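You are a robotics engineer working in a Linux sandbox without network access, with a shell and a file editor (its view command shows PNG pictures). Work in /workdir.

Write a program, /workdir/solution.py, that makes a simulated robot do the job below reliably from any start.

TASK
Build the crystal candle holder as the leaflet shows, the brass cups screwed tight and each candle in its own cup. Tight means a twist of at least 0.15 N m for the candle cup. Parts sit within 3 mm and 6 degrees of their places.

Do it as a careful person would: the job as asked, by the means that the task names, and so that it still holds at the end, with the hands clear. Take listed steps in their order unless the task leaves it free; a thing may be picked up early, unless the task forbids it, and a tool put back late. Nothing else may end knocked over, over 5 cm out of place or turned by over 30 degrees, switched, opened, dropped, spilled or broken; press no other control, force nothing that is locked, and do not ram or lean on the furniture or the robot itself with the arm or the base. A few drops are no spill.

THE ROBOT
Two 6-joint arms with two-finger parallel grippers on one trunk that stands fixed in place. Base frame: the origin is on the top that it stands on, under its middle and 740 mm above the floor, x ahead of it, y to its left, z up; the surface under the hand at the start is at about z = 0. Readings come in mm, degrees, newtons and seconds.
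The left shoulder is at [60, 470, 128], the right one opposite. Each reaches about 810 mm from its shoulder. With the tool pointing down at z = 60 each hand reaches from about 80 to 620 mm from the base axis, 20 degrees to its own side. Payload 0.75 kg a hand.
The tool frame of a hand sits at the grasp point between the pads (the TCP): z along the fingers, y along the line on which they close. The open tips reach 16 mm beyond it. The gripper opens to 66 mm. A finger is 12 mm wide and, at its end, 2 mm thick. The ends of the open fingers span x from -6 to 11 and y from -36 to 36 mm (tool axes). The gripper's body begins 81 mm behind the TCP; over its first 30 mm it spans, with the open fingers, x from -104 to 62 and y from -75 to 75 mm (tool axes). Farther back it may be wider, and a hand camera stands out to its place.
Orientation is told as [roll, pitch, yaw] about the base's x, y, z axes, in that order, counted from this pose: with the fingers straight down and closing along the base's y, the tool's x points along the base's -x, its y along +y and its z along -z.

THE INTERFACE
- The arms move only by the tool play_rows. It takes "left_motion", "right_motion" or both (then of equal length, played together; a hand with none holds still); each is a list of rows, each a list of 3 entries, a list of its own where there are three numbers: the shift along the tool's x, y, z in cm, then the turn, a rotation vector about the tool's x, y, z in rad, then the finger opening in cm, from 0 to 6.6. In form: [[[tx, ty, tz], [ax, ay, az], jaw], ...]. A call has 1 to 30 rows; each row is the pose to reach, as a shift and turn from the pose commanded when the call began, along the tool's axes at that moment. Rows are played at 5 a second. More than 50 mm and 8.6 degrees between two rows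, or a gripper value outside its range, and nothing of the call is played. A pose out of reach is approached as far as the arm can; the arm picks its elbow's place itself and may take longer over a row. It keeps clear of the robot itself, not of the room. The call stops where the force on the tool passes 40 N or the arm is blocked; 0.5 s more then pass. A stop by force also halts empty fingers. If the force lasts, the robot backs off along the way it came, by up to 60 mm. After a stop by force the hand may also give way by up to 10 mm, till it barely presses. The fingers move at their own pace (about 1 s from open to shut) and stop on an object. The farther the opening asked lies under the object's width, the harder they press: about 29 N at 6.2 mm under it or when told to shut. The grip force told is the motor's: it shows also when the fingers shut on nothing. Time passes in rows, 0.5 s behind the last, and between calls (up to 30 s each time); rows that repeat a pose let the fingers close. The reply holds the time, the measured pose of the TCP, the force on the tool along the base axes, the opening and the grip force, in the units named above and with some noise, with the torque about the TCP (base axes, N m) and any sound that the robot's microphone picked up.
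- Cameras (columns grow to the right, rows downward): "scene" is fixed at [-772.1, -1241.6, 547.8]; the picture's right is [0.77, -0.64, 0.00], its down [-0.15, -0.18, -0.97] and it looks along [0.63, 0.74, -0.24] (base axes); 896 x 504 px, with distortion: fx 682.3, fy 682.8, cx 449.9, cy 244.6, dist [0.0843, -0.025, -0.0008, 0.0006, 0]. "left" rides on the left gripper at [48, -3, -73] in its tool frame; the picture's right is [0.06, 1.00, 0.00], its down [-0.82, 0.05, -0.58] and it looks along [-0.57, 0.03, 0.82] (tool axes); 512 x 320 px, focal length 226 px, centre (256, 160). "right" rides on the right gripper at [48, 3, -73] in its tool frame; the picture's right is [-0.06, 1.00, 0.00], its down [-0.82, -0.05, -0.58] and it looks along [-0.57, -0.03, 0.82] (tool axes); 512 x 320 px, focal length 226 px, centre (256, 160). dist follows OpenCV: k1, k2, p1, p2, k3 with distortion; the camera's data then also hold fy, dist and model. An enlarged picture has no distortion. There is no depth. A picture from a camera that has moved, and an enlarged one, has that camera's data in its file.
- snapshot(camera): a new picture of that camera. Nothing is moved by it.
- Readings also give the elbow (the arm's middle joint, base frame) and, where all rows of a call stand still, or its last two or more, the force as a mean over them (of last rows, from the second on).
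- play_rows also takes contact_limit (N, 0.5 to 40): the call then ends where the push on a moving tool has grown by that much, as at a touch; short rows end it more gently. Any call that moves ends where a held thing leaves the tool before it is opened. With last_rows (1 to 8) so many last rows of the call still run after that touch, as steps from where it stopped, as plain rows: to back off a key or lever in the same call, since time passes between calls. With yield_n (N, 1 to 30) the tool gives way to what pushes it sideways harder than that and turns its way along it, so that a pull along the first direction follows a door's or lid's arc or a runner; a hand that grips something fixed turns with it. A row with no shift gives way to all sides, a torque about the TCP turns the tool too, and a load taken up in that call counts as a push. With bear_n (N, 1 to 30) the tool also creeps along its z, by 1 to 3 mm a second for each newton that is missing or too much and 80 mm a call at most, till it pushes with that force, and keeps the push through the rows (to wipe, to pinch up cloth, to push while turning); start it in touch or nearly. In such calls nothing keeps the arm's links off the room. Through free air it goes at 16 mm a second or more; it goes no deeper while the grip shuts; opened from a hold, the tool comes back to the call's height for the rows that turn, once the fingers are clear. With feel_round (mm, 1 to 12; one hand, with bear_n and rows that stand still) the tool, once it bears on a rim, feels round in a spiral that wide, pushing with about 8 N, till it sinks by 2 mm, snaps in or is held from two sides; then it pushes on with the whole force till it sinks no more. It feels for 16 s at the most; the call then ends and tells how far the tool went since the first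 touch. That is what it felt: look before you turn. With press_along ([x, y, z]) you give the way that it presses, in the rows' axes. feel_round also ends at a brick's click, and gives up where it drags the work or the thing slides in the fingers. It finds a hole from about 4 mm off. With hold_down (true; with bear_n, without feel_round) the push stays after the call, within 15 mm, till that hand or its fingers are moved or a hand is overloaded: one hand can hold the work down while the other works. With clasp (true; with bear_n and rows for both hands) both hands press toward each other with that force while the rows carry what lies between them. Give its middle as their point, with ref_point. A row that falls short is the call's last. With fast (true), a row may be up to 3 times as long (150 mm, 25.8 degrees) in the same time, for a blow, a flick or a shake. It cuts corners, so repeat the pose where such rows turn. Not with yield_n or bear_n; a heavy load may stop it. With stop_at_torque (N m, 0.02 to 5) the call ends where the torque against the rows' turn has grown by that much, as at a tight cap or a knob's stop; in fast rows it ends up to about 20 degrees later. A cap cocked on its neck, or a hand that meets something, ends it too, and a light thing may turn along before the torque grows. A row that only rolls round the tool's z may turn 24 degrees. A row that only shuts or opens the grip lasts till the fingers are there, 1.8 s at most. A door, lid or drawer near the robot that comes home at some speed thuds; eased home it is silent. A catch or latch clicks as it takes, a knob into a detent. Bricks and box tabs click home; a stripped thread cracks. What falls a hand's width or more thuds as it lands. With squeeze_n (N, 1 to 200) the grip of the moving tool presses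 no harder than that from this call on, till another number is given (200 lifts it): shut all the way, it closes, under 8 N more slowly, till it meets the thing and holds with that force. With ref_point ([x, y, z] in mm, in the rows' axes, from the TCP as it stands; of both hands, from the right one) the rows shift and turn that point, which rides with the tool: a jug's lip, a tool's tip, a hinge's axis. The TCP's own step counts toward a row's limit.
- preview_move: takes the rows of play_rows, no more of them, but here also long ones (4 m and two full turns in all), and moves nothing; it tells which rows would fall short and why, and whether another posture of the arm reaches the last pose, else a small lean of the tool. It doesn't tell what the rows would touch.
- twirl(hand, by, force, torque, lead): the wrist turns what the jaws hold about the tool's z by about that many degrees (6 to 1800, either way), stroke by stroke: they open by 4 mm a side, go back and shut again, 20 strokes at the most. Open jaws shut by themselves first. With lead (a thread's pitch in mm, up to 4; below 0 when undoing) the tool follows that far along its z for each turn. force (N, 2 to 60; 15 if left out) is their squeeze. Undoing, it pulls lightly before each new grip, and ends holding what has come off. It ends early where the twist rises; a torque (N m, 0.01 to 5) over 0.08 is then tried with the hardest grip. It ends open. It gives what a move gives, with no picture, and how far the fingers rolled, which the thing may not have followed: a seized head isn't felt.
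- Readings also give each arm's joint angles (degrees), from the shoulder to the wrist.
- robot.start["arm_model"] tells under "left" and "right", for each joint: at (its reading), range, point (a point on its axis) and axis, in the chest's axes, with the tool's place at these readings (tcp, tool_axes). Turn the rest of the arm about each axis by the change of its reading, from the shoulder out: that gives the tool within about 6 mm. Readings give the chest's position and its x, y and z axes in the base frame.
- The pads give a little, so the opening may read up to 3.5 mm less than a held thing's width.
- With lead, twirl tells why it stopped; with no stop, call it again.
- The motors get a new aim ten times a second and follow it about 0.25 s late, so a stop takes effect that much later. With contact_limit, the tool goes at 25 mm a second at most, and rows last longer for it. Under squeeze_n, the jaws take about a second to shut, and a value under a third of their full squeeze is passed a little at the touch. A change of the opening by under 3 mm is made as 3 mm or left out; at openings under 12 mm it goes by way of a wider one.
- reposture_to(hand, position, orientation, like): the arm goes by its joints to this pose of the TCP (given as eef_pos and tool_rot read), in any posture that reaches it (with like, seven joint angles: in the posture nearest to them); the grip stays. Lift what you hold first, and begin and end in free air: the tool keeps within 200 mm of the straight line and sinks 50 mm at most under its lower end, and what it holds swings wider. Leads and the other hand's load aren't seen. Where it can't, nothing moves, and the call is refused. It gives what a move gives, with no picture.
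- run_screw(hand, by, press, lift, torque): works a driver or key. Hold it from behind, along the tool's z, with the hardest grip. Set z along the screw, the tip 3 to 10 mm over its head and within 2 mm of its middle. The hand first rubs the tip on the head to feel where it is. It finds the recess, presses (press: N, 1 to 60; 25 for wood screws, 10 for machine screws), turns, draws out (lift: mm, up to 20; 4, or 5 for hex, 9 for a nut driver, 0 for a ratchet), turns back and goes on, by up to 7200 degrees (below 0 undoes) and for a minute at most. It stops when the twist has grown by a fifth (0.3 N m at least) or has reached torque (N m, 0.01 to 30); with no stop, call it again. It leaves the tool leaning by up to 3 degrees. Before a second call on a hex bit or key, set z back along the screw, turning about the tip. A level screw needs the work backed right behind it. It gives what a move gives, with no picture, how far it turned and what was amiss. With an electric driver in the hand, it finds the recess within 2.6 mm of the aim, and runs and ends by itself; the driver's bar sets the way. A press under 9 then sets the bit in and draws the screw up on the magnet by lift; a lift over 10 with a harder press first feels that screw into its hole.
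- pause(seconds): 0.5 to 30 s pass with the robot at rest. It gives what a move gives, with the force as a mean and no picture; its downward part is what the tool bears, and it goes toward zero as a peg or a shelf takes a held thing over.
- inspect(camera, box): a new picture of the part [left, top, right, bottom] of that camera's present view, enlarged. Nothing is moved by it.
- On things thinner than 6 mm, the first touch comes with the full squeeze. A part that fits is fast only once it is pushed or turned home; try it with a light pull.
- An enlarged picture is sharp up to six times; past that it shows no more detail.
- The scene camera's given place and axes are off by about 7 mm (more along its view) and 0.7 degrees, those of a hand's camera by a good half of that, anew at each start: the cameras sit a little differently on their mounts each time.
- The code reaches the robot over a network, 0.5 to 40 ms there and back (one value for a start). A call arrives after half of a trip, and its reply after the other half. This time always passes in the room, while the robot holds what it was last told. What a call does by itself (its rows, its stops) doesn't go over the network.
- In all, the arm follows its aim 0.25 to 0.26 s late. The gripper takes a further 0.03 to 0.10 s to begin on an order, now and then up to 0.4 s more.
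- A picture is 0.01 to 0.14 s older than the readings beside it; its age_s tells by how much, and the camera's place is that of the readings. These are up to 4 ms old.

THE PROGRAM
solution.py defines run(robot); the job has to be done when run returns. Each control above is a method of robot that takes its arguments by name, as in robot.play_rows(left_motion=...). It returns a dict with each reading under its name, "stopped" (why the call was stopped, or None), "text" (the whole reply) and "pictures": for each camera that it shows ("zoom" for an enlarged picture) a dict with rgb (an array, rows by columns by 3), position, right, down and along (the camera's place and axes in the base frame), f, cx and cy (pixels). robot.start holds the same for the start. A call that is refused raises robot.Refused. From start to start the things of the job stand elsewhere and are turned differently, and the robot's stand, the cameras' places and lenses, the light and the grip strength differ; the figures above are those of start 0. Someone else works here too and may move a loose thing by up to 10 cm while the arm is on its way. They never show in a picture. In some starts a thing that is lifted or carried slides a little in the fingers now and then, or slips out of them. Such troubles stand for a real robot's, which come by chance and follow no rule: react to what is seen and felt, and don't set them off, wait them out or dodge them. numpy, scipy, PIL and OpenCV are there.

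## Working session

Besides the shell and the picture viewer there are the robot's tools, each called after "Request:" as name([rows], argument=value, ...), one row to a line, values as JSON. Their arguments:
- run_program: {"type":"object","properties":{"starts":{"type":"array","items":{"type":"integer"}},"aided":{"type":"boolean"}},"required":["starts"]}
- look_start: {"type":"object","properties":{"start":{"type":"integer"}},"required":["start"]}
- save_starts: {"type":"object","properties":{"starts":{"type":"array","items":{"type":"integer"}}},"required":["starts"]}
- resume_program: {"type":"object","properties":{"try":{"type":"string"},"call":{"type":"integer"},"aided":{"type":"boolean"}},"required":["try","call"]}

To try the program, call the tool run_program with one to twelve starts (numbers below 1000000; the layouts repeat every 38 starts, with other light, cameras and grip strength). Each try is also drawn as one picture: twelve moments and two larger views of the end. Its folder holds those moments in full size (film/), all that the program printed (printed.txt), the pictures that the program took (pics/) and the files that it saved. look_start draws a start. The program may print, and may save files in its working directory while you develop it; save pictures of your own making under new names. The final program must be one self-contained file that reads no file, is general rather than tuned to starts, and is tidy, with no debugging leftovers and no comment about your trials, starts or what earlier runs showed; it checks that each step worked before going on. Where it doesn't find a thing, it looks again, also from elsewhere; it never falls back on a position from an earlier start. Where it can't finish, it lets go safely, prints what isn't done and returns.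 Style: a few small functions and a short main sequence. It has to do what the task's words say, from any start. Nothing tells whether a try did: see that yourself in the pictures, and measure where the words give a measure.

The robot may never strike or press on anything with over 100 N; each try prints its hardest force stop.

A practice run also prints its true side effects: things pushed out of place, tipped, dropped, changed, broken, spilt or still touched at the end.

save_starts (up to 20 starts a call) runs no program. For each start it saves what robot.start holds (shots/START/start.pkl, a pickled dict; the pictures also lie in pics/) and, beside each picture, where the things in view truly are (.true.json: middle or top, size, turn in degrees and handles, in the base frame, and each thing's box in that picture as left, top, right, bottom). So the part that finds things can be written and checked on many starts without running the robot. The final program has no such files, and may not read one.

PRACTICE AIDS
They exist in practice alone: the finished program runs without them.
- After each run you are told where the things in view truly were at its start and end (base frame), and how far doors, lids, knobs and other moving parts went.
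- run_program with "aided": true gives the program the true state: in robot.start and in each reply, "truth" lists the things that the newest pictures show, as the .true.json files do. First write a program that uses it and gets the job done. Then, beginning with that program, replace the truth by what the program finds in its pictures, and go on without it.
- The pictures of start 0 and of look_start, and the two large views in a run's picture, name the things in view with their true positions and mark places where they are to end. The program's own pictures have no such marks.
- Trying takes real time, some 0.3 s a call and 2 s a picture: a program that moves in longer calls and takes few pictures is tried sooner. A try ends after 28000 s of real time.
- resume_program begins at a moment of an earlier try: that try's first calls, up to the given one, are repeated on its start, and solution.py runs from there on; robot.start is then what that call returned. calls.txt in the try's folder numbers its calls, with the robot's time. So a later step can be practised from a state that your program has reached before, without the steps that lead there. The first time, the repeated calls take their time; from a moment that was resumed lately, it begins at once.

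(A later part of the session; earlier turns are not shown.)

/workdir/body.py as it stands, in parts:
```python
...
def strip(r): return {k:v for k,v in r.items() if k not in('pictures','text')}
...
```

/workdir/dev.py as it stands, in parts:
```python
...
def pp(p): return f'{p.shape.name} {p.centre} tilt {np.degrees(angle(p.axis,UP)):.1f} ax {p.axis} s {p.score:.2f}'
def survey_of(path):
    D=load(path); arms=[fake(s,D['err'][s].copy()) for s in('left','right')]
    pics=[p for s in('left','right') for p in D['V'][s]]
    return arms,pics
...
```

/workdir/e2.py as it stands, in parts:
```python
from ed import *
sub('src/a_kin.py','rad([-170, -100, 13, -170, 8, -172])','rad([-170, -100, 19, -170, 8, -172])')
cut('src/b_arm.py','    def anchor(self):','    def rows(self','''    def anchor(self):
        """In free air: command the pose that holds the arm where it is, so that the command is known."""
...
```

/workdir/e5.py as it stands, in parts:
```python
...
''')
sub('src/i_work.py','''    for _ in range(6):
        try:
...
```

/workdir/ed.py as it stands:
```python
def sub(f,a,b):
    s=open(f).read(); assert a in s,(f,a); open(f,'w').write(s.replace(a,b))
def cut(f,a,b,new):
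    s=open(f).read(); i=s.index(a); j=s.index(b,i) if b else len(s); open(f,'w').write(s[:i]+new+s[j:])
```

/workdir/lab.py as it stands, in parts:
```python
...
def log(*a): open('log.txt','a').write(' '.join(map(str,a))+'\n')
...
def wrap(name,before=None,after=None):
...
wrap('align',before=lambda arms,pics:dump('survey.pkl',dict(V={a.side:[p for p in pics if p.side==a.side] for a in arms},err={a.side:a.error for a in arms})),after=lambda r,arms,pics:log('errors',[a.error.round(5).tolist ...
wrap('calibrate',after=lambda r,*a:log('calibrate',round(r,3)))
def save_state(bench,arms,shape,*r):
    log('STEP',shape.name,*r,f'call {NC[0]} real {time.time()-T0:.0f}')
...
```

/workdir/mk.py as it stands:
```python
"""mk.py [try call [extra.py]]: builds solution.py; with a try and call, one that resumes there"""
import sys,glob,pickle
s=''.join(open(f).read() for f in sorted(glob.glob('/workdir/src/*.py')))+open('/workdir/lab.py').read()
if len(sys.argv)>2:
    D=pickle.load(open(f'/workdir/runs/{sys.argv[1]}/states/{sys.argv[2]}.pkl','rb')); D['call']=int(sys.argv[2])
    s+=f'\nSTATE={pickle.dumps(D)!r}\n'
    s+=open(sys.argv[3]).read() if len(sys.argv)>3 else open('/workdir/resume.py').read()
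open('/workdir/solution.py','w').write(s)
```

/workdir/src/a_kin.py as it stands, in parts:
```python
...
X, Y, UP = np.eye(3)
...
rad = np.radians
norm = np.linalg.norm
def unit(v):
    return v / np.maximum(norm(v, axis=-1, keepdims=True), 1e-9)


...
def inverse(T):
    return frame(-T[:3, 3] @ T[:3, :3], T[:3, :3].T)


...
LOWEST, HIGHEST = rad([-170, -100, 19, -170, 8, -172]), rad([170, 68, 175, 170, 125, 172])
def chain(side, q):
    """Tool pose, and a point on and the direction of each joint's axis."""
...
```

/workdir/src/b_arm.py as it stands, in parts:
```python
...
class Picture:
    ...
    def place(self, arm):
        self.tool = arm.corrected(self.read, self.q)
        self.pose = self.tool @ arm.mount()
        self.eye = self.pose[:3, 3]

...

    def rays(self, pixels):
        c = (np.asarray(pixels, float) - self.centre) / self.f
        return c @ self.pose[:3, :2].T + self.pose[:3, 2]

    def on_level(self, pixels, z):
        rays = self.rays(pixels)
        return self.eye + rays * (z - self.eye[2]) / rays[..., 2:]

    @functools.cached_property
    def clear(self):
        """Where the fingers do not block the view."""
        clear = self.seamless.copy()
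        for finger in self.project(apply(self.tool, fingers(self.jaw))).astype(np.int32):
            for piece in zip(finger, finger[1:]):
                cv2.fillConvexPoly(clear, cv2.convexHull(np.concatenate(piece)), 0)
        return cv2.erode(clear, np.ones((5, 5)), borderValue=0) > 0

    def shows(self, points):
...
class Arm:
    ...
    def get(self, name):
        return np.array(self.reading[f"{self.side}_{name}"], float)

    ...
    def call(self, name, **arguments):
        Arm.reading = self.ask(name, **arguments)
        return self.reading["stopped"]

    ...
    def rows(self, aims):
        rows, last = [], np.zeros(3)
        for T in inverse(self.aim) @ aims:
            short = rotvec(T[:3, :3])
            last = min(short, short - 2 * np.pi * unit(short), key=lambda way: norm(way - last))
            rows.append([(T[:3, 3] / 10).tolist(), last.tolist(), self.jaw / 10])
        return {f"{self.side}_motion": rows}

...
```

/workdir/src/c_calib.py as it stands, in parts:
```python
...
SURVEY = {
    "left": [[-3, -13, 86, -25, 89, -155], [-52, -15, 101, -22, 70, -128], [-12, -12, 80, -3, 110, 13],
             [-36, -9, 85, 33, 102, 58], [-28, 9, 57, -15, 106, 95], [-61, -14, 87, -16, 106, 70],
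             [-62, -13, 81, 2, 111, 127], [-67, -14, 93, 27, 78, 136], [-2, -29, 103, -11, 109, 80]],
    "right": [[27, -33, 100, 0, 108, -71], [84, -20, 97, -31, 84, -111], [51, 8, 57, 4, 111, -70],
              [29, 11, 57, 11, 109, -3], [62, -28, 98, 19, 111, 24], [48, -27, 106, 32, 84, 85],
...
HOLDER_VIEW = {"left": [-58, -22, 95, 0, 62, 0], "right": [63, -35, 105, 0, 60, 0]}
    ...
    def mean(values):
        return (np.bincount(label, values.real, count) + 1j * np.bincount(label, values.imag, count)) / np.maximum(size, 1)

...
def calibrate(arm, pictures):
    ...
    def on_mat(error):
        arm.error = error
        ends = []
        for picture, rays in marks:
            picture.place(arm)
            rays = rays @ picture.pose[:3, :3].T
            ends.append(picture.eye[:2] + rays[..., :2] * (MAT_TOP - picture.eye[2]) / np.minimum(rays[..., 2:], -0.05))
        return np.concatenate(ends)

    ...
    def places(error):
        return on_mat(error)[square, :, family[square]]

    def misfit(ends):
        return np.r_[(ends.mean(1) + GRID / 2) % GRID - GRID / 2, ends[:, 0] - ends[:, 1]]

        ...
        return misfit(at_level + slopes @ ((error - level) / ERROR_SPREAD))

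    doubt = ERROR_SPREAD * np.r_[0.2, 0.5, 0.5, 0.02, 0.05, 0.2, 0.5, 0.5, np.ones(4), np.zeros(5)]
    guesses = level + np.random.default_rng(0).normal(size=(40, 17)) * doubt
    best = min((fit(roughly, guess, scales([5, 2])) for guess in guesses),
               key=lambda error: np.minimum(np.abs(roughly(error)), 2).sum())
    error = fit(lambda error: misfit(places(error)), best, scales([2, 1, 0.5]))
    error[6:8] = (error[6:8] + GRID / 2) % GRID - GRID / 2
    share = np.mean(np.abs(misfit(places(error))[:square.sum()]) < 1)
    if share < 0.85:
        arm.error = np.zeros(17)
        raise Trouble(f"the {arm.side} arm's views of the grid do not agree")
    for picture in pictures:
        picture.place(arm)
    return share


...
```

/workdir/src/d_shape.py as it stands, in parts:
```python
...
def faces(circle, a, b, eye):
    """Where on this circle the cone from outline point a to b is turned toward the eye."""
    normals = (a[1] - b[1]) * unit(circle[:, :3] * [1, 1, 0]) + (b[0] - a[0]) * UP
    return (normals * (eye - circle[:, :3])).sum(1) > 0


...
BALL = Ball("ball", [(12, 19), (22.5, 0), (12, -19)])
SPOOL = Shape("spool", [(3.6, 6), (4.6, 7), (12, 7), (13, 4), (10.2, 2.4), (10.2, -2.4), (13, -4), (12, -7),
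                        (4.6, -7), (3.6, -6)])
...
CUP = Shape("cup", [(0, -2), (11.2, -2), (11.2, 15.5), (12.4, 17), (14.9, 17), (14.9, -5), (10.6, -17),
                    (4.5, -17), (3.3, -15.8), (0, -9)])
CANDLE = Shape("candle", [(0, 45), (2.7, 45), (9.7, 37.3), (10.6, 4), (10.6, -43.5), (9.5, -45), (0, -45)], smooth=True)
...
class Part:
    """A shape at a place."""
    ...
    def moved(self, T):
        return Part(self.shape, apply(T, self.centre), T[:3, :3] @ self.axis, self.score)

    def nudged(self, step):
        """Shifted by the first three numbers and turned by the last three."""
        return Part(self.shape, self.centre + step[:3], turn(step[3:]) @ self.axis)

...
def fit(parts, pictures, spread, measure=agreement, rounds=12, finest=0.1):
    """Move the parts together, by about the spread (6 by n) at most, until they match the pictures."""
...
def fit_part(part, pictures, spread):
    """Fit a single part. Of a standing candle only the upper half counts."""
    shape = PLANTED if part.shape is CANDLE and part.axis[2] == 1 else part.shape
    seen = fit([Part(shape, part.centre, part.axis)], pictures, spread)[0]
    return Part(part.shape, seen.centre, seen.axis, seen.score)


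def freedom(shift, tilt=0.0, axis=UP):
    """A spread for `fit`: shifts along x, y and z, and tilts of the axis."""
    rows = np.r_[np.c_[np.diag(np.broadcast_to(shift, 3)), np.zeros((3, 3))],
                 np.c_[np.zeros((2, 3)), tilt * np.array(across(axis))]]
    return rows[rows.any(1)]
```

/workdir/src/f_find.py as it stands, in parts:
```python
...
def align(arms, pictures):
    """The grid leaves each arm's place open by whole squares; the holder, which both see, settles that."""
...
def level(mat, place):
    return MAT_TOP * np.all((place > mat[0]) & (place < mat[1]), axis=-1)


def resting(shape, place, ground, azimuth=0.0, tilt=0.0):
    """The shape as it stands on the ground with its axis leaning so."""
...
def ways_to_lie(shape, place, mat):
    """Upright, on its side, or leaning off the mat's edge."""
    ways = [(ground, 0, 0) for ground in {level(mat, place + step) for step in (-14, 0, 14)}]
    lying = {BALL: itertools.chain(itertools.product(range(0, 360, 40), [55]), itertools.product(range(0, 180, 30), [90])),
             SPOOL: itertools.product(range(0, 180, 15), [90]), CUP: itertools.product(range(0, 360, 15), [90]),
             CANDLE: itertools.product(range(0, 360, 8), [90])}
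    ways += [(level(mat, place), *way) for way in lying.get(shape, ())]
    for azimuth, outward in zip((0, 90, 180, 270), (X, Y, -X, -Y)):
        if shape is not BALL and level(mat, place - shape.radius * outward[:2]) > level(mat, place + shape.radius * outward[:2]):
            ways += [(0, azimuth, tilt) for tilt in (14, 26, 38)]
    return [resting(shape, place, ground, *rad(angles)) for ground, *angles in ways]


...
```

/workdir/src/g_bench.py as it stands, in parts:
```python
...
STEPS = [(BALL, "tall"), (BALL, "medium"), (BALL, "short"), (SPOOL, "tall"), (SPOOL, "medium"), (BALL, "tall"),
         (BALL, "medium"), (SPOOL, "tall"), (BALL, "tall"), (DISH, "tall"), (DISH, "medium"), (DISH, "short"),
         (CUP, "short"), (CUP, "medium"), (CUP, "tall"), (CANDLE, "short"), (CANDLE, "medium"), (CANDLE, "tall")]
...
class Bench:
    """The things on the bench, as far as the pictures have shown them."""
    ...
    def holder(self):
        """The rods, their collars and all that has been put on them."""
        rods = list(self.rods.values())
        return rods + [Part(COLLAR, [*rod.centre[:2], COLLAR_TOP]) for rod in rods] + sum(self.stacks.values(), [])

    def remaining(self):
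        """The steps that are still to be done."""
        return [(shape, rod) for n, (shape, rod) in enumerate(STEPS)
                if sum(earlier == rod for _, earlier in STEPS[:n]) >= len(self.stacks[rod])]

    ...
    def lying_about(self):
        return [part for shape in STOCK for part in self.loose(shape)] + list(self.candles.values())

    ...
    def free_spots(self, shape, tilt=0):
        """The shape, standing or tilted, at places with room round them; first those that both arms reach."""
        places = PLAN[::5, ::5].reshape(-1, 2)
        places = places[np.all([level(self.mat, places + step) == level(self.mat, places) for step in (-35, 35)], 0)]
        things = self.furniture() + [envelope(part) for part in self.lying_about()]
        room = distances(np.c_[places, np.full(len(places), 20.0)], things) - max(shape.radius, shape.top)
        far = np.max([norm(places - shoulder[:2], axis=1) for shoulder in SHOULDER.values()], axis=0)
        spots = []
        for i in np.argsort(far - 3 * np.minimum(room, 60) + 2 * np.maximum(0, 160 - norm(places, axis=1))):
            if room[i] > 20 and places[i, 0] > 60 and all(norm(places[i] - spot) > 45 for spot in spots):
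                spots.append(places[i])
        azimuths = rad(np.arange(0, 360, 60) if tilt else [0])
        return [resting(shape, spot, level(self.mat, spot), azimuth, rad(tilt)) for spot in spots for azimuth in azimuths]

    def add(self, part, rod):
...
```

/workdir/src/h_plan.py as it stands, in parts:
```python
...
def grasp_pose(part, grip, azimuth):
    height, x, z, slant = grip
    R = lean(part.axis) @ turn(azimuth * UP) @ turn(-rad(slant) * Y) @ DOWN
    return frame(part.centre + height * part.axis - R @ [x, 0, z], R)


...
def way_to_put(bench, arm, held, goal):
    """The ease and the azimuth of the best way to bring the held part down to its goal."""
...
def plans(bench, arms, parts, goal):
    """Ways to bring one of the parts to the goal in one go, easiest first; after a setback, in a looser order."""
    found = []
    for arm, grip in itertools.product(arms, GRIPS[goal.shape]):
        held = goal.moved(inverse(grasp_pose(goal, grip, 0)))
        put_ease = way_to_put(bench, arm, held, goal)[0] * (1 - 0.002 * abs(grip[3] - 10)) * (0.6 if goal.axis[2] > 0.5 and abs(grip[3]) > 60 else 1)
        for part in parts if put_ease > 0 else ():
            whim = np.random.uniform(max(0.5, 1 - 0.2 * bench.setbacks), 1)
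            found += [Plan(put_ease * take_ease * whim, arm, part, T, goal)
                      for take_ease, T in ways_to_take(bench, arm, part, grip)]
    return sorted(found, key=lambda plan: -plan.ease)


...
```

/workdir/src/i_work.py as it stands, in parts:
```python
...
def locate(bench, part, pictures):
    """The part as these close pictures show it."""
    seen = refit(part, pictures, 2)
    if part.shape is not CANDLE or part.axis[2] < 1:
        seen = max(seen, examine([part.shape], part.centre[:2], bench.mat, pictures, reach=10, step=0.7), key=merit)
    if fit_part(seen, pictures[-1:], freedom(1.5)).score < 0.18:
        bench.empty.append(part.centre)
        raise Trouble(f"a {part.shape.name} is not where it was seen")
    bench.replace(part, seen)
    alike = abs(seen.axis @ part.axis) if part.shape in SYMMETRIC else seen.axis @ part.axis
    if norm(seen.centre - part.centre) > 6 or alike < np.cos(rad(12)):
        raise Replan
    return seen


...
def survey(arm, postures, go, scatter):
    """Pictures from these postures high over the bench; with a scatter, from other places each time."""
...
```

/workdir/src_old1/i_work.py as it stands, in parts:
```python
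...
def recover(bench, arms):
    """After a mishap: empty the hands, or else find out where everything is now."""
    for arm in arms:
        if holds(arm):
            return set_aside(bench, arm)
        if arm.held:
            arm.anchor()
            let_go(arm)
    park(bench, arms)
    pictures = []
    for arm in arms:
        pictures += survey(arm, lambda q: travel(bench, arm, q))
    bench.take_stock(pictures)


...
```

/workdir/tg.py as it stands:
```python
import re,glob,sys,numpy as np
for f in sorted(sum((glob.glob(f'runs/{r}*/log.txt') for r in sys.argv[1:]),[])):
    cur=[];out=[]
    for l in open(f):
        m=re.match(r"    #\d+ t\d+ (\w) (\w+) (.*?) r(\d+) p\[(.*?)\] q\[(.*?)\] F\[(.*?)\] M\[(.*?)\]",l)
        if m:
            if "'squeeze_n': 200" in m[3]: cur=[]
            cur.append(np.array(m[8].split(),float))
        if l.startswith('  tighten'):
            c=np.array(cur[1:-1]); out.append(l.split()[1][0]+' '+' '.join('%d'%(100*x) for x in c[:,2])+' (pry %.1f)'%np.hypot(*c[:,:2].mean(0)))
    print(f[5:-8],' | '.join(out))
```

```bash
cd /workdir && python - <<'EOF'
from ed import *
sub('src/i_work.py','''    if fit_part(seen, pictures[-1:], freedom(1.5)).score < 0.18:
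''','''    end_on = Part(BALL, seen.centre, unit(pictures[-1].eye - seen.centre))  # no straight edges, which the grid has too
    if fit_part(end_on if part.shape is BALL else seen, pictures[-1:], freedom(1.5)).score < 0.2:
''')
sub('src/c_calib.py','''    share = np.mean(np.abs(misfit(places(error))[:square.sum()]) < 1)
    if share < 0.85:
''','''    if np.mean(np.abs(misfit(places(error))[:square.sum()]) < 1) < 0.85:
''')
sub('src/c_calib.py','''        picture.place(arm)
    return share
''','''        picture.place(arm)
''')
sub('lab.py',"wrap('calibrate',after=lambda r,*a:log('calibrate',round(r,3)))\n","")
sub('mk.py',"s=''.join(open(f).read() for f in sorted(glob.glob('/workdir/src/*.py')))+open('/workdir/lab.py').read()",
"s='\\n\\n\\n'.join(open(f).read().strip('\\n') for f in sorted(glob.glob('/workdir/src/*.py')))+'\\n'\nopen('/workdir/final.py','w').write(s)\ns+=open('/workdir/lab.py').read()")
EOF
python mk.py; awk 'length>120{print FILENAME":"FNR": "$0}' src/*.py; python -m pyflakes final.py 2>&1 | head
```

```text
src/c_calib.py:39:         return (np.bincount(label, values.real, count) + 1j * np.bincount(label, values.imag, count)) / np.maximum(size, 1)
src/d_shape.py:34:                 circle = circle[faces(circle, *self.outline[i - 1:i + 1], eye) != faces(circle, *self.outline[i:i + 2], eye)]
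src/d_shape.py:48:         circle = np.c_[self.radius * (near * unit(eye) + np.sqrt(1 - near ** 2) * outward), np.cross(unit(eye), outward)]
src/e_room.py:67:     return np.concatenate([np.linspace(a, b, int(norm((b - a) * reach) / 15) + 2) for a, b in zip(corners, corners[1:])])
src/f_find.py:77:         points = np.array([candle.centre + up * candle.axis + out * sideways for up in range(0, 38, 3) for out in range(-6, 7, 3)])
src/f_find.py:173:     lying = {BALL: itertools.chain(itertools.product(range(0, 360, 40), [55]), itertools.product(range(0, 180, 30), [90])),
src/f_find.py:178:         if shape is not BALL and level(mat, place - shape.radius * outward[:2]) > level(mat, place + shape.radius * outward[:2]):
src/g_bench.py:57:         self.seen.sort(key=lambda part: -part.score * 0.6 ** sum(norm(part.centre - place) < 20 for place in self.empty))
src/g_bench.py:131:         return [resting(shape, spot, level(self.mat, spot), azimuth, rad(tilt)) for spot in spots for azimuth in azimuths]
src/h_plan.py:96:         put_ease = way_to_put(bench, arm, held, goal)[0] * (1 - 0.002 * abs(grip[3] - 10)) * (0.6 if goal.axis[2] > 0.5 and abs(grip[3]) > 60 else 1)
src/i_work.py:89:         guesses = [arm.held.nudged([x, 0, z, 0, tilt, 0]).moved(picture.tool) for x, z, tilt in itertools.product(*offsets)]
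src/i_work.py:90:         return max((fit([guess], [picture], spread, outermost if shape is BALL else agreement)[0] for guess in guesses), key=worth)
src/i_work.py:167:         arm.call("play_rows", **arm.rows([arm.aim]), bear_n=4, feel_round=5, press_along=(-UP @ arm.aim[:3, :3]).tolist())
src/i_work.py:274:             go(np.minimum(rad(posture + np.random.uniform(-scatter, scatter, 6) * [1, 0.3, 0.3, 1, 1, 3]), HIGHEST - 0.1))
src/i_work.py:328:             pictures = sum((survey(arm, SURVEY[arm.side] + [HOLDER_VIEW[arm.side]], functools.partial(travel, bench, arm), 6)
src/i_work.py:397:     print("Not done:", ", ".join(f"{shape.name} on the {rod} rod" for shape, rod in (bench.remaining() if bench else STEPS)))
python3.13: No module named pyflakes
```

```bash
cd /workdir && python - <<'EOF'
from ed import *
sub('src/c_calib.py','''        return (np.bincount(label, values.real, count) + 1j * np.bincount(label, values.imag, count)) / np.maximum(size, 1)
''','''        total = np.bincount(label, values.real, count) + 1j * np.bincount(label, values.imag, count)
        return total / np.maximum(size, 1)
''')
sub('src/d_shape.py','''                circle = circle[faces(circle, *self.outline[i - 1:i + 1], eye) != faces(circle, *self.outline[i:i + 2], eye)]
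''','''                upper, lower = (faces(circle, *self.outline[j:j + 2], eye) for j in (i - 1, i))
                circle = circle[upper != lower]
''')
sub('src/d_shape.py','''        circle = np.c_[self.radius * (near * unit(eye) + np.sqrt(1 - near ** 2) * outward), np.cross(unit(eye), outward)]
''','''        circle = np.c_[self.radius * (near * unit(eye) + np.sqrt(1 - near ** 2) * outward),
                       np.cross(unit(eye), outward)]
''')
sub('src/e_room.py','''    return np.concatenate([np.linspace(a, b, int(norm((b - a) * reach) / 15) + 2) for a, b in zip(corners, corners[1:])])
''','''    pieces = [np.linspace(a, b, int(norm((b - a) * reach) / 15) + 2) for a, b in itertools.pairwise(corners)]
    return np.concatenate(pieces)
''')
sub('src/f_find.py','''        points = np.array([candle.centre + up * candle.axis + out * sideways for up in range(0, 38, 3) for out in range(-6, 7, 3)])
''','''        points = candle.centre + np.mgrid[0:38:3, -6:7:3].reshape(2, -1).T @ [candle.axis, sideways]
''')
sub('src/f_find.py','''    lying = {BALL: itertools.chain(itertools.product(range(0, 360, 40), [55]), itertools.product(range(0, 180, 30), [90])),
             SPOOL: itertools.product(range(0, 180, 15), [90]), CUP: itertools.product(range(0, 360, 15), [90]),
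             CANDLE: itertools.product(range(0, 360, 8), [90])}
    ways += [(level(mat, place), *way) for way in lying.get(shape, ())]
''','''    lying = {BALL: range(0, 180, 30), SPOOL: range(0, 180, 15), CUP: range(0, 360, 15), CANDLE: range(0, 360, 8)}
    ways += [(level(mat, place), azimuth, 55) for azimuth in range(0, 360, 40) if shape is BALL]
    ways += [(level(mat, place), azimuth, 90) for azimuth in lying.get(shape, ())]
''')
sub('src/f_find.py','''    for azimuth, outward in zip((0, 90, 180, 270), (X, Y, -X, -Y)):
        if shape is not BALL and level(mat, place - shape.radius * outward[:2]) > level(mat, place + shape.radius * outward[:2]):
''','''    for azimuth, outward in zip((0, 90, 180, 270), shape.radius * np.array([X, Y, -X, -Y])[:, :2]):
        if shape is not BALL and level(mat, place - outward) > level(mat, place + outward):
''')
sub('src/g_bench.py','''        self.seen.sort(key=lambda part: -part.score * 0.6 ** sum(norm(part.centre - place) < 20 for place in self.empty))
''','''        self.seen.sort(key=lambda part: -part.score * 0.6 ** sum(norm(part.centre - spot) < 20 for spot in self.empty))
''')
sub('src/g_bench.py','''        azimuths = rad(np.arange(0, 360, 60) if tilt else [0])
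        return [resting(shape, spot, level(self.mat, spot), azimuth, rad(tilt)) for spot in spots for azimuth in azimuths]
''','''        return [resting(shape, spot, level(self.mat, spot), rad(azimuth), rad(tilt))
                for spot in spots for azimuth in (range(0, 360, 60) if tilt else [0])]
''')
sub('src/h_plan.py','''        held = goal.moved(inverse(grasp_pose(goal, grip, 0)))
        put_ease = way_to_put(bench, arm, held, goal)[0] * (1 - 0.002 * abs(grip[3] - 10)) * (0.6 if goal.axis[2] > 0.5 and abs(grip[3]) > 60 else 1)
''','''        held, slant = goal.moved(inverse(grasp_pose(goal, grip, 0))), grip[3]
        liking = (1 - 0.002 * abs(slant - 10)) * (0.6 if goal.axis[2] > 0.5 and abs(slant) > 60 else 1)
        put_ease = liking * way_to_put(bench, arm, held, goal)[0]
''')
sub('src/i_work.py','''        guesses = [arm.held.nudged([x, 0, z, 0, tilt, 0]).moved(picture.tool) for x, z, tilt in itertools.product(*offsets)]
        return max((fit([guess], [picture], spread, outermost if shape is BALL else agreement)[0] for guess in guesses), key=worth)
''','''        guesses = [arm.held.nudged([x, 0, z, 0, tilt, 0]) for x, z, tilt in itertools.product(*offsets)]
        measure = outermost if shape is BALL else agreement
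        return max((fit([guess.moved(picture.tool)], [picture], spread, measure)[0] for guess in guesses), key=worth)
''')
sub('src/i_work.py','''        arm.call("play_rows", **arm.rows([arm.aim]), bear_n=4, feel_round=5, press_along=(-UP @ arm.aim[:3, :3]).tolist())
''','''        downward = (-UP @ arm.aim[:3, :3]).tolist()
        arm.call("play_rows", **arm.rows([arm.aim]), bear_n=4, feel_round=5, press_along=downward)
''')
sub('src/i_work.py','''        try:
            go(np.minimum(rad(posture + np.random.uniform(-scatter, scatter, 6) * [1, 0.3, 0.3, 1, 1, 3]), HIGHEST - 0.1))
''','''        change = np.random.uniform(-scatter, scatter, 6) * [1, 0.3, 0.3, 1, 1, 3]
        try:
            go(np.minimum(rad(posture + change), HIGHEST - 0.1))
''')
sub('src/i_work.py','''            pictures = sum((survey(arm, SURVEY[arm.side] + [HOLDER_VIEW[arm.side]], functools.partial(travel, bench, arm), 6)
                            for arm in arms), [])
''','''            pictures = []
            for arm in arms:
                postures = SURVEY[arm.side] + [HOLDER_VIEW[arm.side]]
                pictures += survey(arm, postures, functools.partial(travel, bench, arm), scatter=6)
''')
sub('src/i_work.py','''    print("Not done:", ", ".join(f"{shape.name} on the {rod} rod" for shape, rod in (bench.remaining() if bench else STEPS)))
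''','''    left = bench.remaining() if bench else STEPS
    print("Not done:", ", ".join(f"{shape.name} on the {rod} rod" for shape, rod in left))
''')
open('src/a_kin.py','r+').write('''"""Builds the crystal candle holder.

Both arms calibrate themselves on the mat's grid and find the holder and the loose parts with their hand cameras.
Each part is looked at closely, gripped, threaded onto its rod and checked there; the cups are screwed down to a
measured twist. After any mishap the hands are emptied, the bench is looked over again and the step is repeated.
"""
'''+open('src/a_kin.py').read())
EOF
python mk.py; awk 'length>120{print FILENAME":"FNR": "$0}' src/*.py; head -20 final.py; python - <<'EOF'
import ast,re
s=open('/workdir/final.py').read(); t=ast.parse(s)
names=[n.name for n in ast.walk(t) if isinstance(n,(ast.FunctionDef,ast.ClassDef))]+[x.id for n in t.body if isinstance(n,ast.Assign) for tg in n.targets for x in ast.walk(tg) if isinstance(x,ast.Name)]
print([n for n in names if len(re.findall(r'\b'+n+r'\b',s))<2])
EOF
cat > t7.py <<'EOF'
from dev import *
for f in ['runs/038_start219/survey.pkl']:
    arms,pics=survey_of(f); align(arms,pics); b=Bench(pics)
    for p in b.lying_about(): print(pp(p))
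    print(list(b.candles))
EOF
python t7.py | tail -8
```

```text
"""Builds the crystal candle holder.

Both arms calibrate themselves on the mat's grid and find the holder and the loose parts with their hand cameras.
Each part is looked at closely, gripped, threaded onto its rod and checked there; the cups are screwed down to a
measured twist. After any mishap the hands are emptied, the bench is looked over again and the step is repeated.
"""
import collections
import contextlib
import copy
import functools
import itertools

import cv2
import numpy as np
from scipy import ndimage, optimize
from scipy.spatial.transform import Rotation

# ---------------------------------------------------------------- geometry (mm, radians)

X, Y, UP = np.eye(3)
['on_level']
dish [  53.2  -116.83    7.  ] tilt 0.0 ax [0. 0. 1.] s 0.42
cup [ 412.75 -168.3    25.97] tilt 0.0 ax [0. 0. 1.] s 0.47
cup [ 382.66 -271.25   25.95] tilt 0.0 ax [0. 0. 1.] s 0.47
cup [  98.31 -272.51   16.67] tilt 0.0 ax [0. 0. 1.] s 0.42
candle [219.81 -57.42  59.11] tilt 0.0 ax [0. 0. 1.] s 0.50
candle [ 219.91 -102.49   59.36] tilt 0.0 ax [0. 0. 1.] s 0.50
candle [219.84 -12.44  59.24] tilt 0.0 ax [0. 0. 1.] s 0.52
['green', 'cream', 'pink']
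```

```bash
cd /workdir && grep -n 'optimize' final.py; python - <<'EOF'
from ed import *
cut('src/b_arm.py','    def on_level(','    @functools.cached_property\n    def clear','')
sub('src/a_kin.py','ndimage, optimize','ndimage')
EOF
grep -n 'def rays\|\.rays(' src/*.py; python - <<'EOF'
from ed import *
cut('src/b_arm.py','    def rays(','    @functools.cached_property\n    def clear','')
EOF
python mk.py; grep -n 'optimize\|\.rays' solution.py; python -c "import solution"
```

```text
15:from scipy import ndimage, optimize
src/b_arm.py:52:    def rays(self, pixels):
```

Request:
run_program(starts=[257,226,227,229,245,231])

```text
start 257: the program ran to its end; ended at 1487 s after 1243 calls; force stops 0; side effects: none; picture: runs/039_start257/film.png
truly, at the start (base frame, mm): crystal ball middle [368.0, 400.0, 19.0], turned 53.0 degrees; spool spacer middle [262.0, 106.0, 16.0], turned -162.0 degrees; crystal ball middle [65.0, 300.0, 19.0], turned 15.0 degrees; drip dish middle [54.0, -117.0, 7.0], turned -117.0 degrees; green candle middle [220.0, -57.0, 59.0], turned -90.0 degrees; crystal ball middle [208.0, 375.0, 19.0], turned -121.0 degrees; spool spacer middle [292.0, 219.0, 16.0], turned -173.0 degrees; crystal ball middle [97.0, 172.0, 19.0], turned 162.0 degrees; spool spacer middle [422.0, 69.0, 16.0], turned -172.0 degrees; crystal ball middle [406.0, 314.0, 28.0], turned -33.0 degrees; drip dish middle [315.0, -180.0, 16.0], turned -90.0 degrees; cream candle middle [220.0, -102.0, 59.0], turned -90.0 degrees; crystal ball middle [139.0, 288.0, 19.0], turned -173.0 degrees; drip dish middle [465.0, -344.0, 7.0], turned -126.0 degrees; pink candle middle [220.0, -12.0, 59.0], turned -90.0 degrees; candle cup middle [99.0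, -272.0, 17.0], turned 44.0 degrees
truly, at the end (base frame, mm): crystal ball middle [351.0, 26.0, 114.0], turned 174.0 degrees; spool spacer middle [350.0, 26.0, 88.0], turned -177.0 degrees; crystal ball middle [349.0, 126.0, 62.0], turned -9.0 degrees; drip dish middle [349.0, 126.0, 140.0], turned 24.0 degrees; crystal ball middle [350.0, 126.0, 114.0], turned 120.0 degrees; spool spacer middle [350.0, 126.0, 88.0], turned -117.0 degrees; crystal ball middle [351.0, -74.0, 62.0], turned -158.0 degrees; spool spacer middle [351.0, 26.0, 140.0], turned 91.0 degrees; crystal ball middle [350.0, 26.0, 62.0], turned -78.0 degrees; drip dish middle [350.0, 26.0, 192.0], turned -132.0 degrees; crystal ball middle [350.0, 26.0, 166.0], turned 131.0 degrees; drip dish middle [351.0, -74.0, 88.0], turned -156.0 degrees; pink candle middle [351.0, -74.0, 149.0], turned 165.0 degrees; candle cup middle [350.0, 26.0, 210.0], turned 119.0 degrees; candle cup middle [351.0, -74.0, 106.0], turned -68.0 degrees
a ball is not where it was seen

start 226: the program ran to its end; ended at 1697 s after 1202 calls; force stops 0; side effects: none; picture: runs/039_start226/film.png
truly, at the start (base frame, mm): crystal ball middle [391.0, 278.0, 28.0], turned 47.0 degrees; spool spacer middle [274.0, 333.0, 16.0], turned 89.0 degrees; crystal ball middle [280.0, 280.0, 28.0], turned -90.0 degrees; drip dish middle [236.0, -195.0, 16.0], turned -29.0 degrees; green candle middle [270.0, -7.0, 59.0], turned -90.0 degrees; crystal ball middle [219.0, 449.0, 19.0], turned -115.0 degrees; spool spacer middle [149.0, 260.0, 7.0], turned 123.0 degrees; crystal ball middle [348.0, 426.0, 19.0], turned 36.0 degrees; spool spacer middle [477.0, 56.0, 16.0], turned -105.0 degrees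; crystal ball middle [473.0, 366.0, 28.0], turned -90.0 degrees; drip dish middle [365.0, -130.0, 16.0], turned -90.0 degrees; cream candle middle [270.0, -52.0, 59.0], turned -90.0 degrees; crystal ball middle [159.0, 153.0, 19.0], turned 141.0 degrees; drip dish middle [450.0, -130.0, 16.0], turned -90.0 degrees; pink candle middle [270.0, 38.0, 59.0], turned -90.0 degrees; candle cup middle [314.0, -201.0, 26.0], turned -165.0 degrees
truly, at the end (base frame, mm): crystal ball middle [402.0, -27.0, 62.0], turned 138.0 degrees; spool spacer middle [401.0, 73.0, 88.0], turned -151.0 degrees; crystal ball middle [402.0, 73.0, 114.0], turned 176.0 degrees; drip dish middle [402.0, 74.0, 192.0], turned 61.0 degrees; green candle middle [402.0, 173.0, 201.0], turned 10.0 degrees; crystal ball middle [402.0, 73.0, 166.0], turned 20.0 degrees; crystal ball middle [402.0, 173.0, 114.0], turned -39.0 degrees; spool spacer middle [402.0, 73.0, 140.0], turned -23.0 degrees; crystal ball middle [402.0, 73.0, 62.0], turned 1.0 degrees; drip dish middle [402.0, 173.0, 140.0], turned -26.0 degrees; cream candle middle [402.0, 73.0, 253.0], turned -105.0 degrees; crystal ball middle [402.0, 173.0, 62.0], turned -63.0 degrees; drip dish middle [402.0, -26.0, 88.0], turned 23.0 degrees; pink candle middle [402.0, -26.0, 149.0], turned -90.0 degrees; candle cup middle [402.0, 173.0, 158.0], turned -123.0 degrees; candle cup middle [402.0, 73.0, 210.0], turned -11.0 degrees

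start 227: the program ran to its end; ended at 1585 s after 1473 calls; force stops 0; side effects: none; picture: runs/039_start227/film.png
truly, at the start (base frame, mm): crystal ball middle [272.0, 423.0, 19.0], turned 54.0 degrees; spool spacer middle [273.0, 7.0, 16.0], turned -153.0 degrees; crystal ball middle [245.0, 190.0, 28.0], turned -5.0 degrees; drip dish middle [214.0, -243.0, 16.0], turned 119.0 degrees; green candle middle [220.0, -57.0, 59.0], turned -90.0 degrees; crystal ball middle [177.0, 126.0, 28.0], turned -8.0 degrees; spool spacer middle [530.0, 270.0, 7.0], turned 115.0 degrees; crystal ball middle [558.0, 333.0, 19.0], turned 107.0 degrees; spool spacer middle [378.0, 394.0, 7.0], turned 5.0 degrees; crystal ball middle [77.0, 202.0, 19.0], turned -57.0 degrees; drip dish middle [124.0, -108.0, 7.0], turned 14.0 degrees; cream candle middle [220.0, -102.0, 59.0], turned -90.0 degrees; crystal ball middle [352.0, 289.0, 28.0], turned -77.0 degrees; drip dish middle [476.0, -246.0, 7.0], turned -175.0 degrees; pink candle middle [220.0, -12.0, 59.0], turned -90.0 degrees; candle cup middle [132.0, -273.0, 17.0], turned 173.0 degrees
truly, at the end (base frame, mm): crystal ball middle [351.0, 25.0, 166.0], turned 34.0 degrees; spool spacer middle [350.0, 25.0, 140.0], turned 177.0 degrees; crystal ball middle [351.0, 125.0, 114.0], turned -20.0 degrees; drip dish middle [351.0, 125.0, 140.0], turned 30.0 degrees; green candle middle [350.0, 125.0, 201.0], turned 10.0 degrees; crystal ball middle [351.0, 25.0, 62.0], turned -38.0 degrees; spool spacer middle [350.0, 125.0, 88.0], turned 86.0 degrees; crystal ball middle [351.0, 125.0, 62.0], turned -172.0 degrees; spool spacer middle [350.0, 25.0, 88.0], turned 110.0 degrees; crystal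 ball middle [351.0, -74.0, 62.0], turned -12.0 degrees; drip dish middle [351.0, 25.0, 192.0], turned 84.0 degrees; cream candle middle [350.0, 25.0, 253.0], turned 15.0 degrees; crystal ball middle [351.0, 25.0, 114.0], turned -132.0 degrees; drip dish middle [352.0, -75.0, 88.0], turned -45.0 degrees; pink candle middle [351.0, -75.0, 149.0], turned 165.0 degrees; candle cup middle [351.0, 25.0, 210.0], turned 20.0 degrees
a cup is not where it was seen
the right arm was stopped: out of reach

start 229: the program ran to its end; ended at 1382 s after 1055 calls; force stops 0; side effects: none; picture: runs/039_start229/film.png
truly, at the start (base frame, mm): crystal ball middle [55.0, 173.0, 19.0], turned 112.0 degrees; spool spacer middle [271.0, 75.0, 16.0], turned 57.0 degrees; drip dish middle [306.0, -297.0, 13.0], turned -178.0 degrees; green candle middle [220.0, -57.0, 59.0], turned -90.0 degrees; crystal ball middle [374.0, 389.0, 19.0], turned 140.0 degrees; spool spacer middle [333.0, -160.0, 16.0], turned -48.0 degrees; crystal ball middle [290.0, 266.0, 28.0], turned -47.0 degrees; spool spacer middle [247.0, 174.0, 16.0], turned -108.0 degrees; crystal ball middle [117.0, 318.0, 19.0], turned 21.0 degrees; drip dish middle [26.0, -127.0, 7.0], turned 124.0 degrees; cream candle middle [220.0, -102.0, 59.0], turned -90.0 degrees; crystal ball middle [512.0, 296.0, 19.0], turned 0.0 degrees; drip dish middle [441.0, -340.0, 7.0], turned 143.0 degrees; pink candle middle [220.0, -12.0, 59.0], turned -90.0 degrees; candle cup middle [274.0, -182.0, 26.0], turned 113.0 degrees; candle cup middle [156.0, -131.0, 17.0], turned 71.0 degrees
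truly, at the end (base frame, mm): crystal ball middle [350.0, 26.0, 62.0], turned 98.0 degrees; spool spacer middle [350.0, 125.0, 88.0], turned 2.0 degrees; crystal ball middle [350.0, 26.0, 114.0], turned 55.0 degrees; drip dish middle [350.0, 26.0, 192.0], turned -9.0 degrees; green candle middle [350.0, 125.0, 201.0], turned 11.0 degrees; crystal ball middle [350.0, -74.0, 62.0], turned -90.0 degrees; spool spacer middle [350.0, 26.0, 140.0], turned -88.0 degrees; crystal ball middle [350.0, 125.0, 62.0], turned 87.0 degrees; spool spacer middle [350.0, 25.0, 88.0], turned -148.0 degrees; crystal ball middle [350.0, 25.0, 166.0], turned -144.0 degrees; drip dish middle [349.0, 126.0, 140.0], turned -91.0 degrees; cream candle middle [350.0, 25.0, 253.0], turned 15.0 degrees; crystal ball middle [350.0, 125.0, 114.0], turned 119.0 degrees; drip dish middle [351.0, -74.0, 88.0], turned 35.0 degrees; pink candle middle [350.0, -74.0, 149.0], turned 165.0 degrees; candle cup middle [350.0, -74.0, 106.0], turned -110.0 degrees

start 245: the program ran to its end; ended at 1829 s after 1716 calls; force stops 0; side effects: none; picture: runs/039_start245/film.png
truly, at the start (base frame, mm): crystal ball middle [326.0, 294.0, 28.0], turned -67.0 degrees; crystal ball middle [201.0, 420.0, 19.0], turned -52.0 degrees; drip dish middle [19.0, -96.0, 7.0], turned -52.0 degrees; green candle middle [220.0, -57.0, 59.0], turned -90.0 degrees; crystal ball middle [402.0, 231.0, 28.0], turned 168.0 degrees; spool spacer middle [146.0, -142.0, 7.0], turned -54.0 degrees; crystal ball middle [296.0, 406.0, 19.0], turned 162.0 degrees; spool spacer middle [367.0, 387.0, 7.0], turned -91.0 degrees; crystal ball middle [228.0, 211.0, 28.0], turned -3.0 degrees; drip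 dish middle [315.0, -180.0, 16.0], turned -90.0 degrees; cream candle middle [220.0, -102.0, 59.0], turned -90.0 degrees; crystal ball middle [118.0, 131.0, 19.0], turned -114.0 degrees; drip dish middle [399.0, -201.0, 16.0], turned -179.0 degrees; pink candle middle [220.0, -12.0, 59.0], turned -90.0 degrees; candle cup middle [118.0, -278.0, 17.0], turned -153.0 degrees; candle cup middle [284.0, -270.0, 26.0], turned -162.0 degrees
truly, at the end (base frame, mm): crystal ball middle [350.0, -75.0, 62.0], turned -102.0 degrees; spool spacer middle [350.0, 125.0, 88.0], turned 139.0 degrees; crystal ball middle [350.0, 25.0, 166.0], turned 113.0 degrees; drip dish middle [350.0, 125.0, 140.0], turned 118.0 degrees; green candle middle [350.0, 125.0, 201.0], turned 10.0 degrees; crystal ball middle [351.0, 25.0, 114.0], turned -107.0 degrees; spool spacer middle [351.0, 25.0, 88.0], turned -47.0 degrees; crystal ball middle [351.0, 124.0, 114.0], turned 147.0 degrees; spool spacer middle [350.0, 25.0, 140.0], turned 94.0 degrees; crystal ball middle [351.0, 125.0, 62.0], turned -63.0 degrees; drip dish middle [350.0, -76.0, 88.0], turned 145.0 degrees; cream candle middle [350.0, 25.0, 253.0], turned 15.0 degrees; crystal ball middle [350.0, 25.0, 62.0], turned -135.0 degrees; drip dish middle [350.0, 24.0, 192.0], turned -65.0 degrees; pink candle middle [350.0, -75.0, 149.0], turned 165.0 degrees; candle cup middle [350.0, 25.0, 210.0], turned -85.0 degrees
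the left arm was stopped: stopped in row 6 (left hand): the held thing left the tool; the commanded pose is now the measured one
the dish does not go on
the candle is not in its place

start 231: the program ran to its end; ended at 1725 s after 1477 calls; force stops 0; side effects: none; picture: runs/039_start231/film.png
truly, at the start (base frame, mm): crystal ball middle [121.0, 138.0, 28.0], turned 132.0 degrees; crystal ball middle [290.0, 280.0, 28.0], turned 91.0 degrees; drip dish middle [182.0, -206.0, 16.0], turned 130.0 degrees; green candle middle [120.0, -57.0, 59.0], turned -90.0 degrees; spool spacer middle [129.0, 52.0, 16.0], turned 171.0 degrees; crystal ball middle [-65.0, 207.0, 19.0], turned -147.0 degrees; spool spacer middle [359.0, 267.0, 12.0], turned -86.0 degrees; crystal ball middle [197.0, 392.0, 19.0], turned 106.0 degrees; drip dish middle [67.0, -275.0, 12.0], turned -80.0 degrees; cream candle middle [120.0, -102.0, 59.0], turned -90.0 degrees; crystal ball middle [377.0, 401.0, 19.0], turned -30.0 degrees; drip dish middle [377.0, -264.0, 7.0], turned 159.0 degrees; pink candle middle [120.0, -12.0, 59.0], turned -90.0 degrees; candle cup middle [5.0, -123.0, 17.0], turned 169.0 degrees; candle cup middle [143.0, -317.0, 15.0], turned -4.0 degrees; candle cup middle [285.0, -234.0, 26.0], turned 14.0 degrees
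truly, at the end (base frame, mm): crystal ball middle [251.0, -77.0, 62.0], turned 87.0 degrees; spool spacer middle [252.0, 23.0, 88.0], turned 108.0 degrees; crystal ball middle [252.0, 123.0, 62.0], turned -170.0 degrees; drip dish middle [252.0, 123.0, 140.0], turned 133.0 degrees; green candle middle [252.0, 124.0, 201.0], turned 15.0 degrees; crystal ball middle [252.0, 23.0, 166.0], turned -108.0 degrees; spool spacer middle [252.0, 123.0, 88.0], turned 155.0 degrees; crystal ball middle [251.0, 23.0, 62.0], turned 12.0 degrees; spool spacer middle [252.0, 24.0, 140.0], turned 30.0 degrees; crystal ball middle [252.0, 124.0, 114.0], turned 91.0 degrees; drip dish middle [251.0, 24.0, 192.0], turned -127.0 degrees; cream candle middle [252.0, 23.0, 253.0], turned 25.0 degrees; crystal ball middle [252.0, 24.0, 114.0], turned 15.0 degrees; drip dish middle [252.0, -76.0, 88.0], turned -61.0 degrees; pink candle middle [252.0, -76.0, 149.0], turned 40.0 degrees; candle cup middle [251.0, -76.0, 106.0], turned -102.0 degrees
a dish is not where it was seen
the candle does not go on
```

```bash
cd /workdir; for n in 257 226 227 229 245 231; do echo "== $n"; grep 'seat candle' runs/039_start$n/log.txt | tail -3 | cut -c1-120; done; python tg.py 039 | cut -c1-200; echo; grep -B9 -A1 'out of reach' runs/039_start227/log.txt | cut -c1-300 | head -14
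```

```text
== 257
  seat candle [349.3 124.6 200.9] ax [0. 0. 1.] s 0.50 off [ 0.39 -0.23  0.38]
  seat candle [349.2  24.8 253.3] ax [0.   0.01 1.  ] s 0.48 off [-0.29 -0.04  0.82]
  seat candle [350.  -74.6 149.1] ax [-0. -0.  1.] s 0.45 off [0.01 0.54 0.6 ]
== 226
  seat candle [398.7 173.4 200.1] ax [0. 0. 1.] s 0.41 off [-0.3   0.06 -0.39]
  seat candle [399.3  72.8 253. ] ax [-0.01 -0.    1.  ] s 0.63 off [ 0.25 -0.58  0.5 ]
  seat candle [399.1 -26.4 148.6] ax [0. 0. 1.] s 0.48 off [-0.08  0.22  0.06]
== 227
  seat candle [351.6 123.7 200.8] ax [-0.01 -0.01  1.  ] s 0.52 off [-0.04  0.16  0.33]
  seat candle [351.5  22.8 252.7] ax [-0. -0.  1.] s 0.59 off [-0.46 -0.68  0.2 ]
  seat candle [352.2 -76.4 149.4] ax [-0.  0.  1.] s 0.45 off [-0.18  0.13  0.85]
== 229
  seat candle [347.1 126.4 201.3] ax [-0.   -0.01  1.  ] s 0.50 off [ 0.29 -0.16  0.79]
  seat candle [347.8  26.9 253.4] ax [-0.   -0.01  1.  ] s 0.56 off [0.7  0.3  0.85]
  seat candle [347.6 -73.5 149. ] ax [-0.01  0.    1.  ] s 0.40 off [ 0.17 -0.11  0.48]
== 245
  seat candle [352.3 123.3 200.8] ax [-0. -0.  1.] s 0.43 off [-0.07  0.34  0.25]
  seat candle [352.3  23.  252.9] ax [-0.  0.  1.] s 0.61 off [0.01 0.01 0.37]
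  seat candle [352.1 -76.6 149.3] ax [-0.    0.01  1.  ] s 0.39 off [0.   0.38 0.79]
== 231
  seat candle [255.1 125.1 200.4] ax [-0.    0.01  1.  ] s 0.50 off [ 0.21 -0.38 -0.1 ]
  seat candle [254.7  24.8 252.8] ax [-0.  0.  1.] s 0.59 off [ 0.25 -0.71  0.27]
  seat candle [254.4 -74.4 149.2] ax [-0.01  0.01  1.  ] s 0.49 off [0.33 0.1  0.72]
039_start226 T 20 25 24 13 12 3 25 28 (pry 0.0) | T 15 8 18 21 26 27 31 (pry 0.0) | F 2 8 6 5 7 4 5 1 3 7 6 4 9 2 (pry 0.2) | T 23 20 24 22 25 27 33 (pry 0.0)
039_start227 T 23 22 28 (pry 0.1) | T 27 22 18 22 28 (pry 0.0) | T 19 14 22 22 26 26 26 32 (pry 0.2)
039_start229 T 25 18 18 6 12 18 21 28 (pry 0.0) | T 7 13 12 18 20 19 23 25 28 (pry 0.1) | T 21 23 22 18 16 16 10 3 14 27 22 23 28 (pry 0.1)
039_start231 T 22 24 24 32 (pry 0.1) | T 28 (pry 0.1) | T 20 10 19 20 26 24 30 (pry 0.1)
039_start245 T 10 22 28 (pry 0.0) | T 23 26 30 (pry 0.1) | T 17 22 17 23 9 22 25 21 28 (pry 0.1)
039_start257 T 17 22 28 (pry 0.0) | T 24 26 25 15 9 10 21 21 28 (pry 0.0) | T 23 19 22 23 26 31 (pry 0.1)

    preview right hand would fall short: row 18, 19, 20, 21, 22, 23, 24 (row 18: the arm would meet the robot's body; short by 7.0 mm and 0.0 degrees; another posture of the arm reaches the last pose)
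    preview right hand would fall short: row 19, 20, 21, 22, 23, 24 (row 19: the arm would meet the robot's body; short by 10.0 mm and 0.0 degrees; another posture of the arm reaches the last pose)
  plan 0.95 right cup [  90.2 -303.6   17. ] ax [0. 0. 1.] s 0.42 slant 35 -> [351.8  24.  213. ]
    #915 t1107 r play_rows  r26 p[ 132.9 -313.3   85.1] q[  34.  -13.  141.   28.   80. -144.] F[1.  0.2 1.6] M[-0.02  0.05 -0.01] w44.1 
          err [2.8 1.  2.1] trim [ 0.11 -0.01  0.38  0.08 -0.21 -0.23]
  locate cup [  90.1 -303.2   17.2] ax [0. 0. 1.] s 0.59 moved [-0.1   0.4   0.18]
    #917 t1109 r play_rows  r3 p[ 108.5 -307.9   51.3] q[  38.  -10.  147.   31.   70. -145.] F[ 0.9 -0.4  1.7] M[-0.06  0.01  0.  ] w44.1 
          err [0.7 0.1 0.9] trim [ 0.14 -0.02  0.45  0.14 -0.37 -0.32]
  locate cup [  89.9 -303.1   17. ] ax [0. 0. 1.] s 0.56 moved [-0.22  0.09 -0.24]
    #919 t1110 r play_rows  r4 p[  96.9 -304.8   34. ] q[  41.   -7.  149.   34.   65. -146.] F[ 0.7 -0.4  1.5] M[-0.03  0.05  0.01] w44.1 ["right hand out of reach, approached as far as the arm can: row 4 (row 4: the arm would meet the robot's body; short by 5.0 mm and 0.0 degrees)"]
    #920 t1111 r pause {'seconds': 0.5} r0 p[  96.8 -304.9   33.9] q[  41.   -7.  149.   34.   65. -146.] F[ 1.2 -0.2  1.6] M[-0.04  0.04  0.  ] w44.1 
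    #921 t1112 r reposture_to  r0 p[  96.7 -304.6   34. ] q[  41.   -7.  149.   34.   65. -146.] F[-1.4  0.  -0.1] M[ 0.01 -0.05 -0.05] w44.1 
  !! take: the right arm was stopped: out of reach
RECOVER
```

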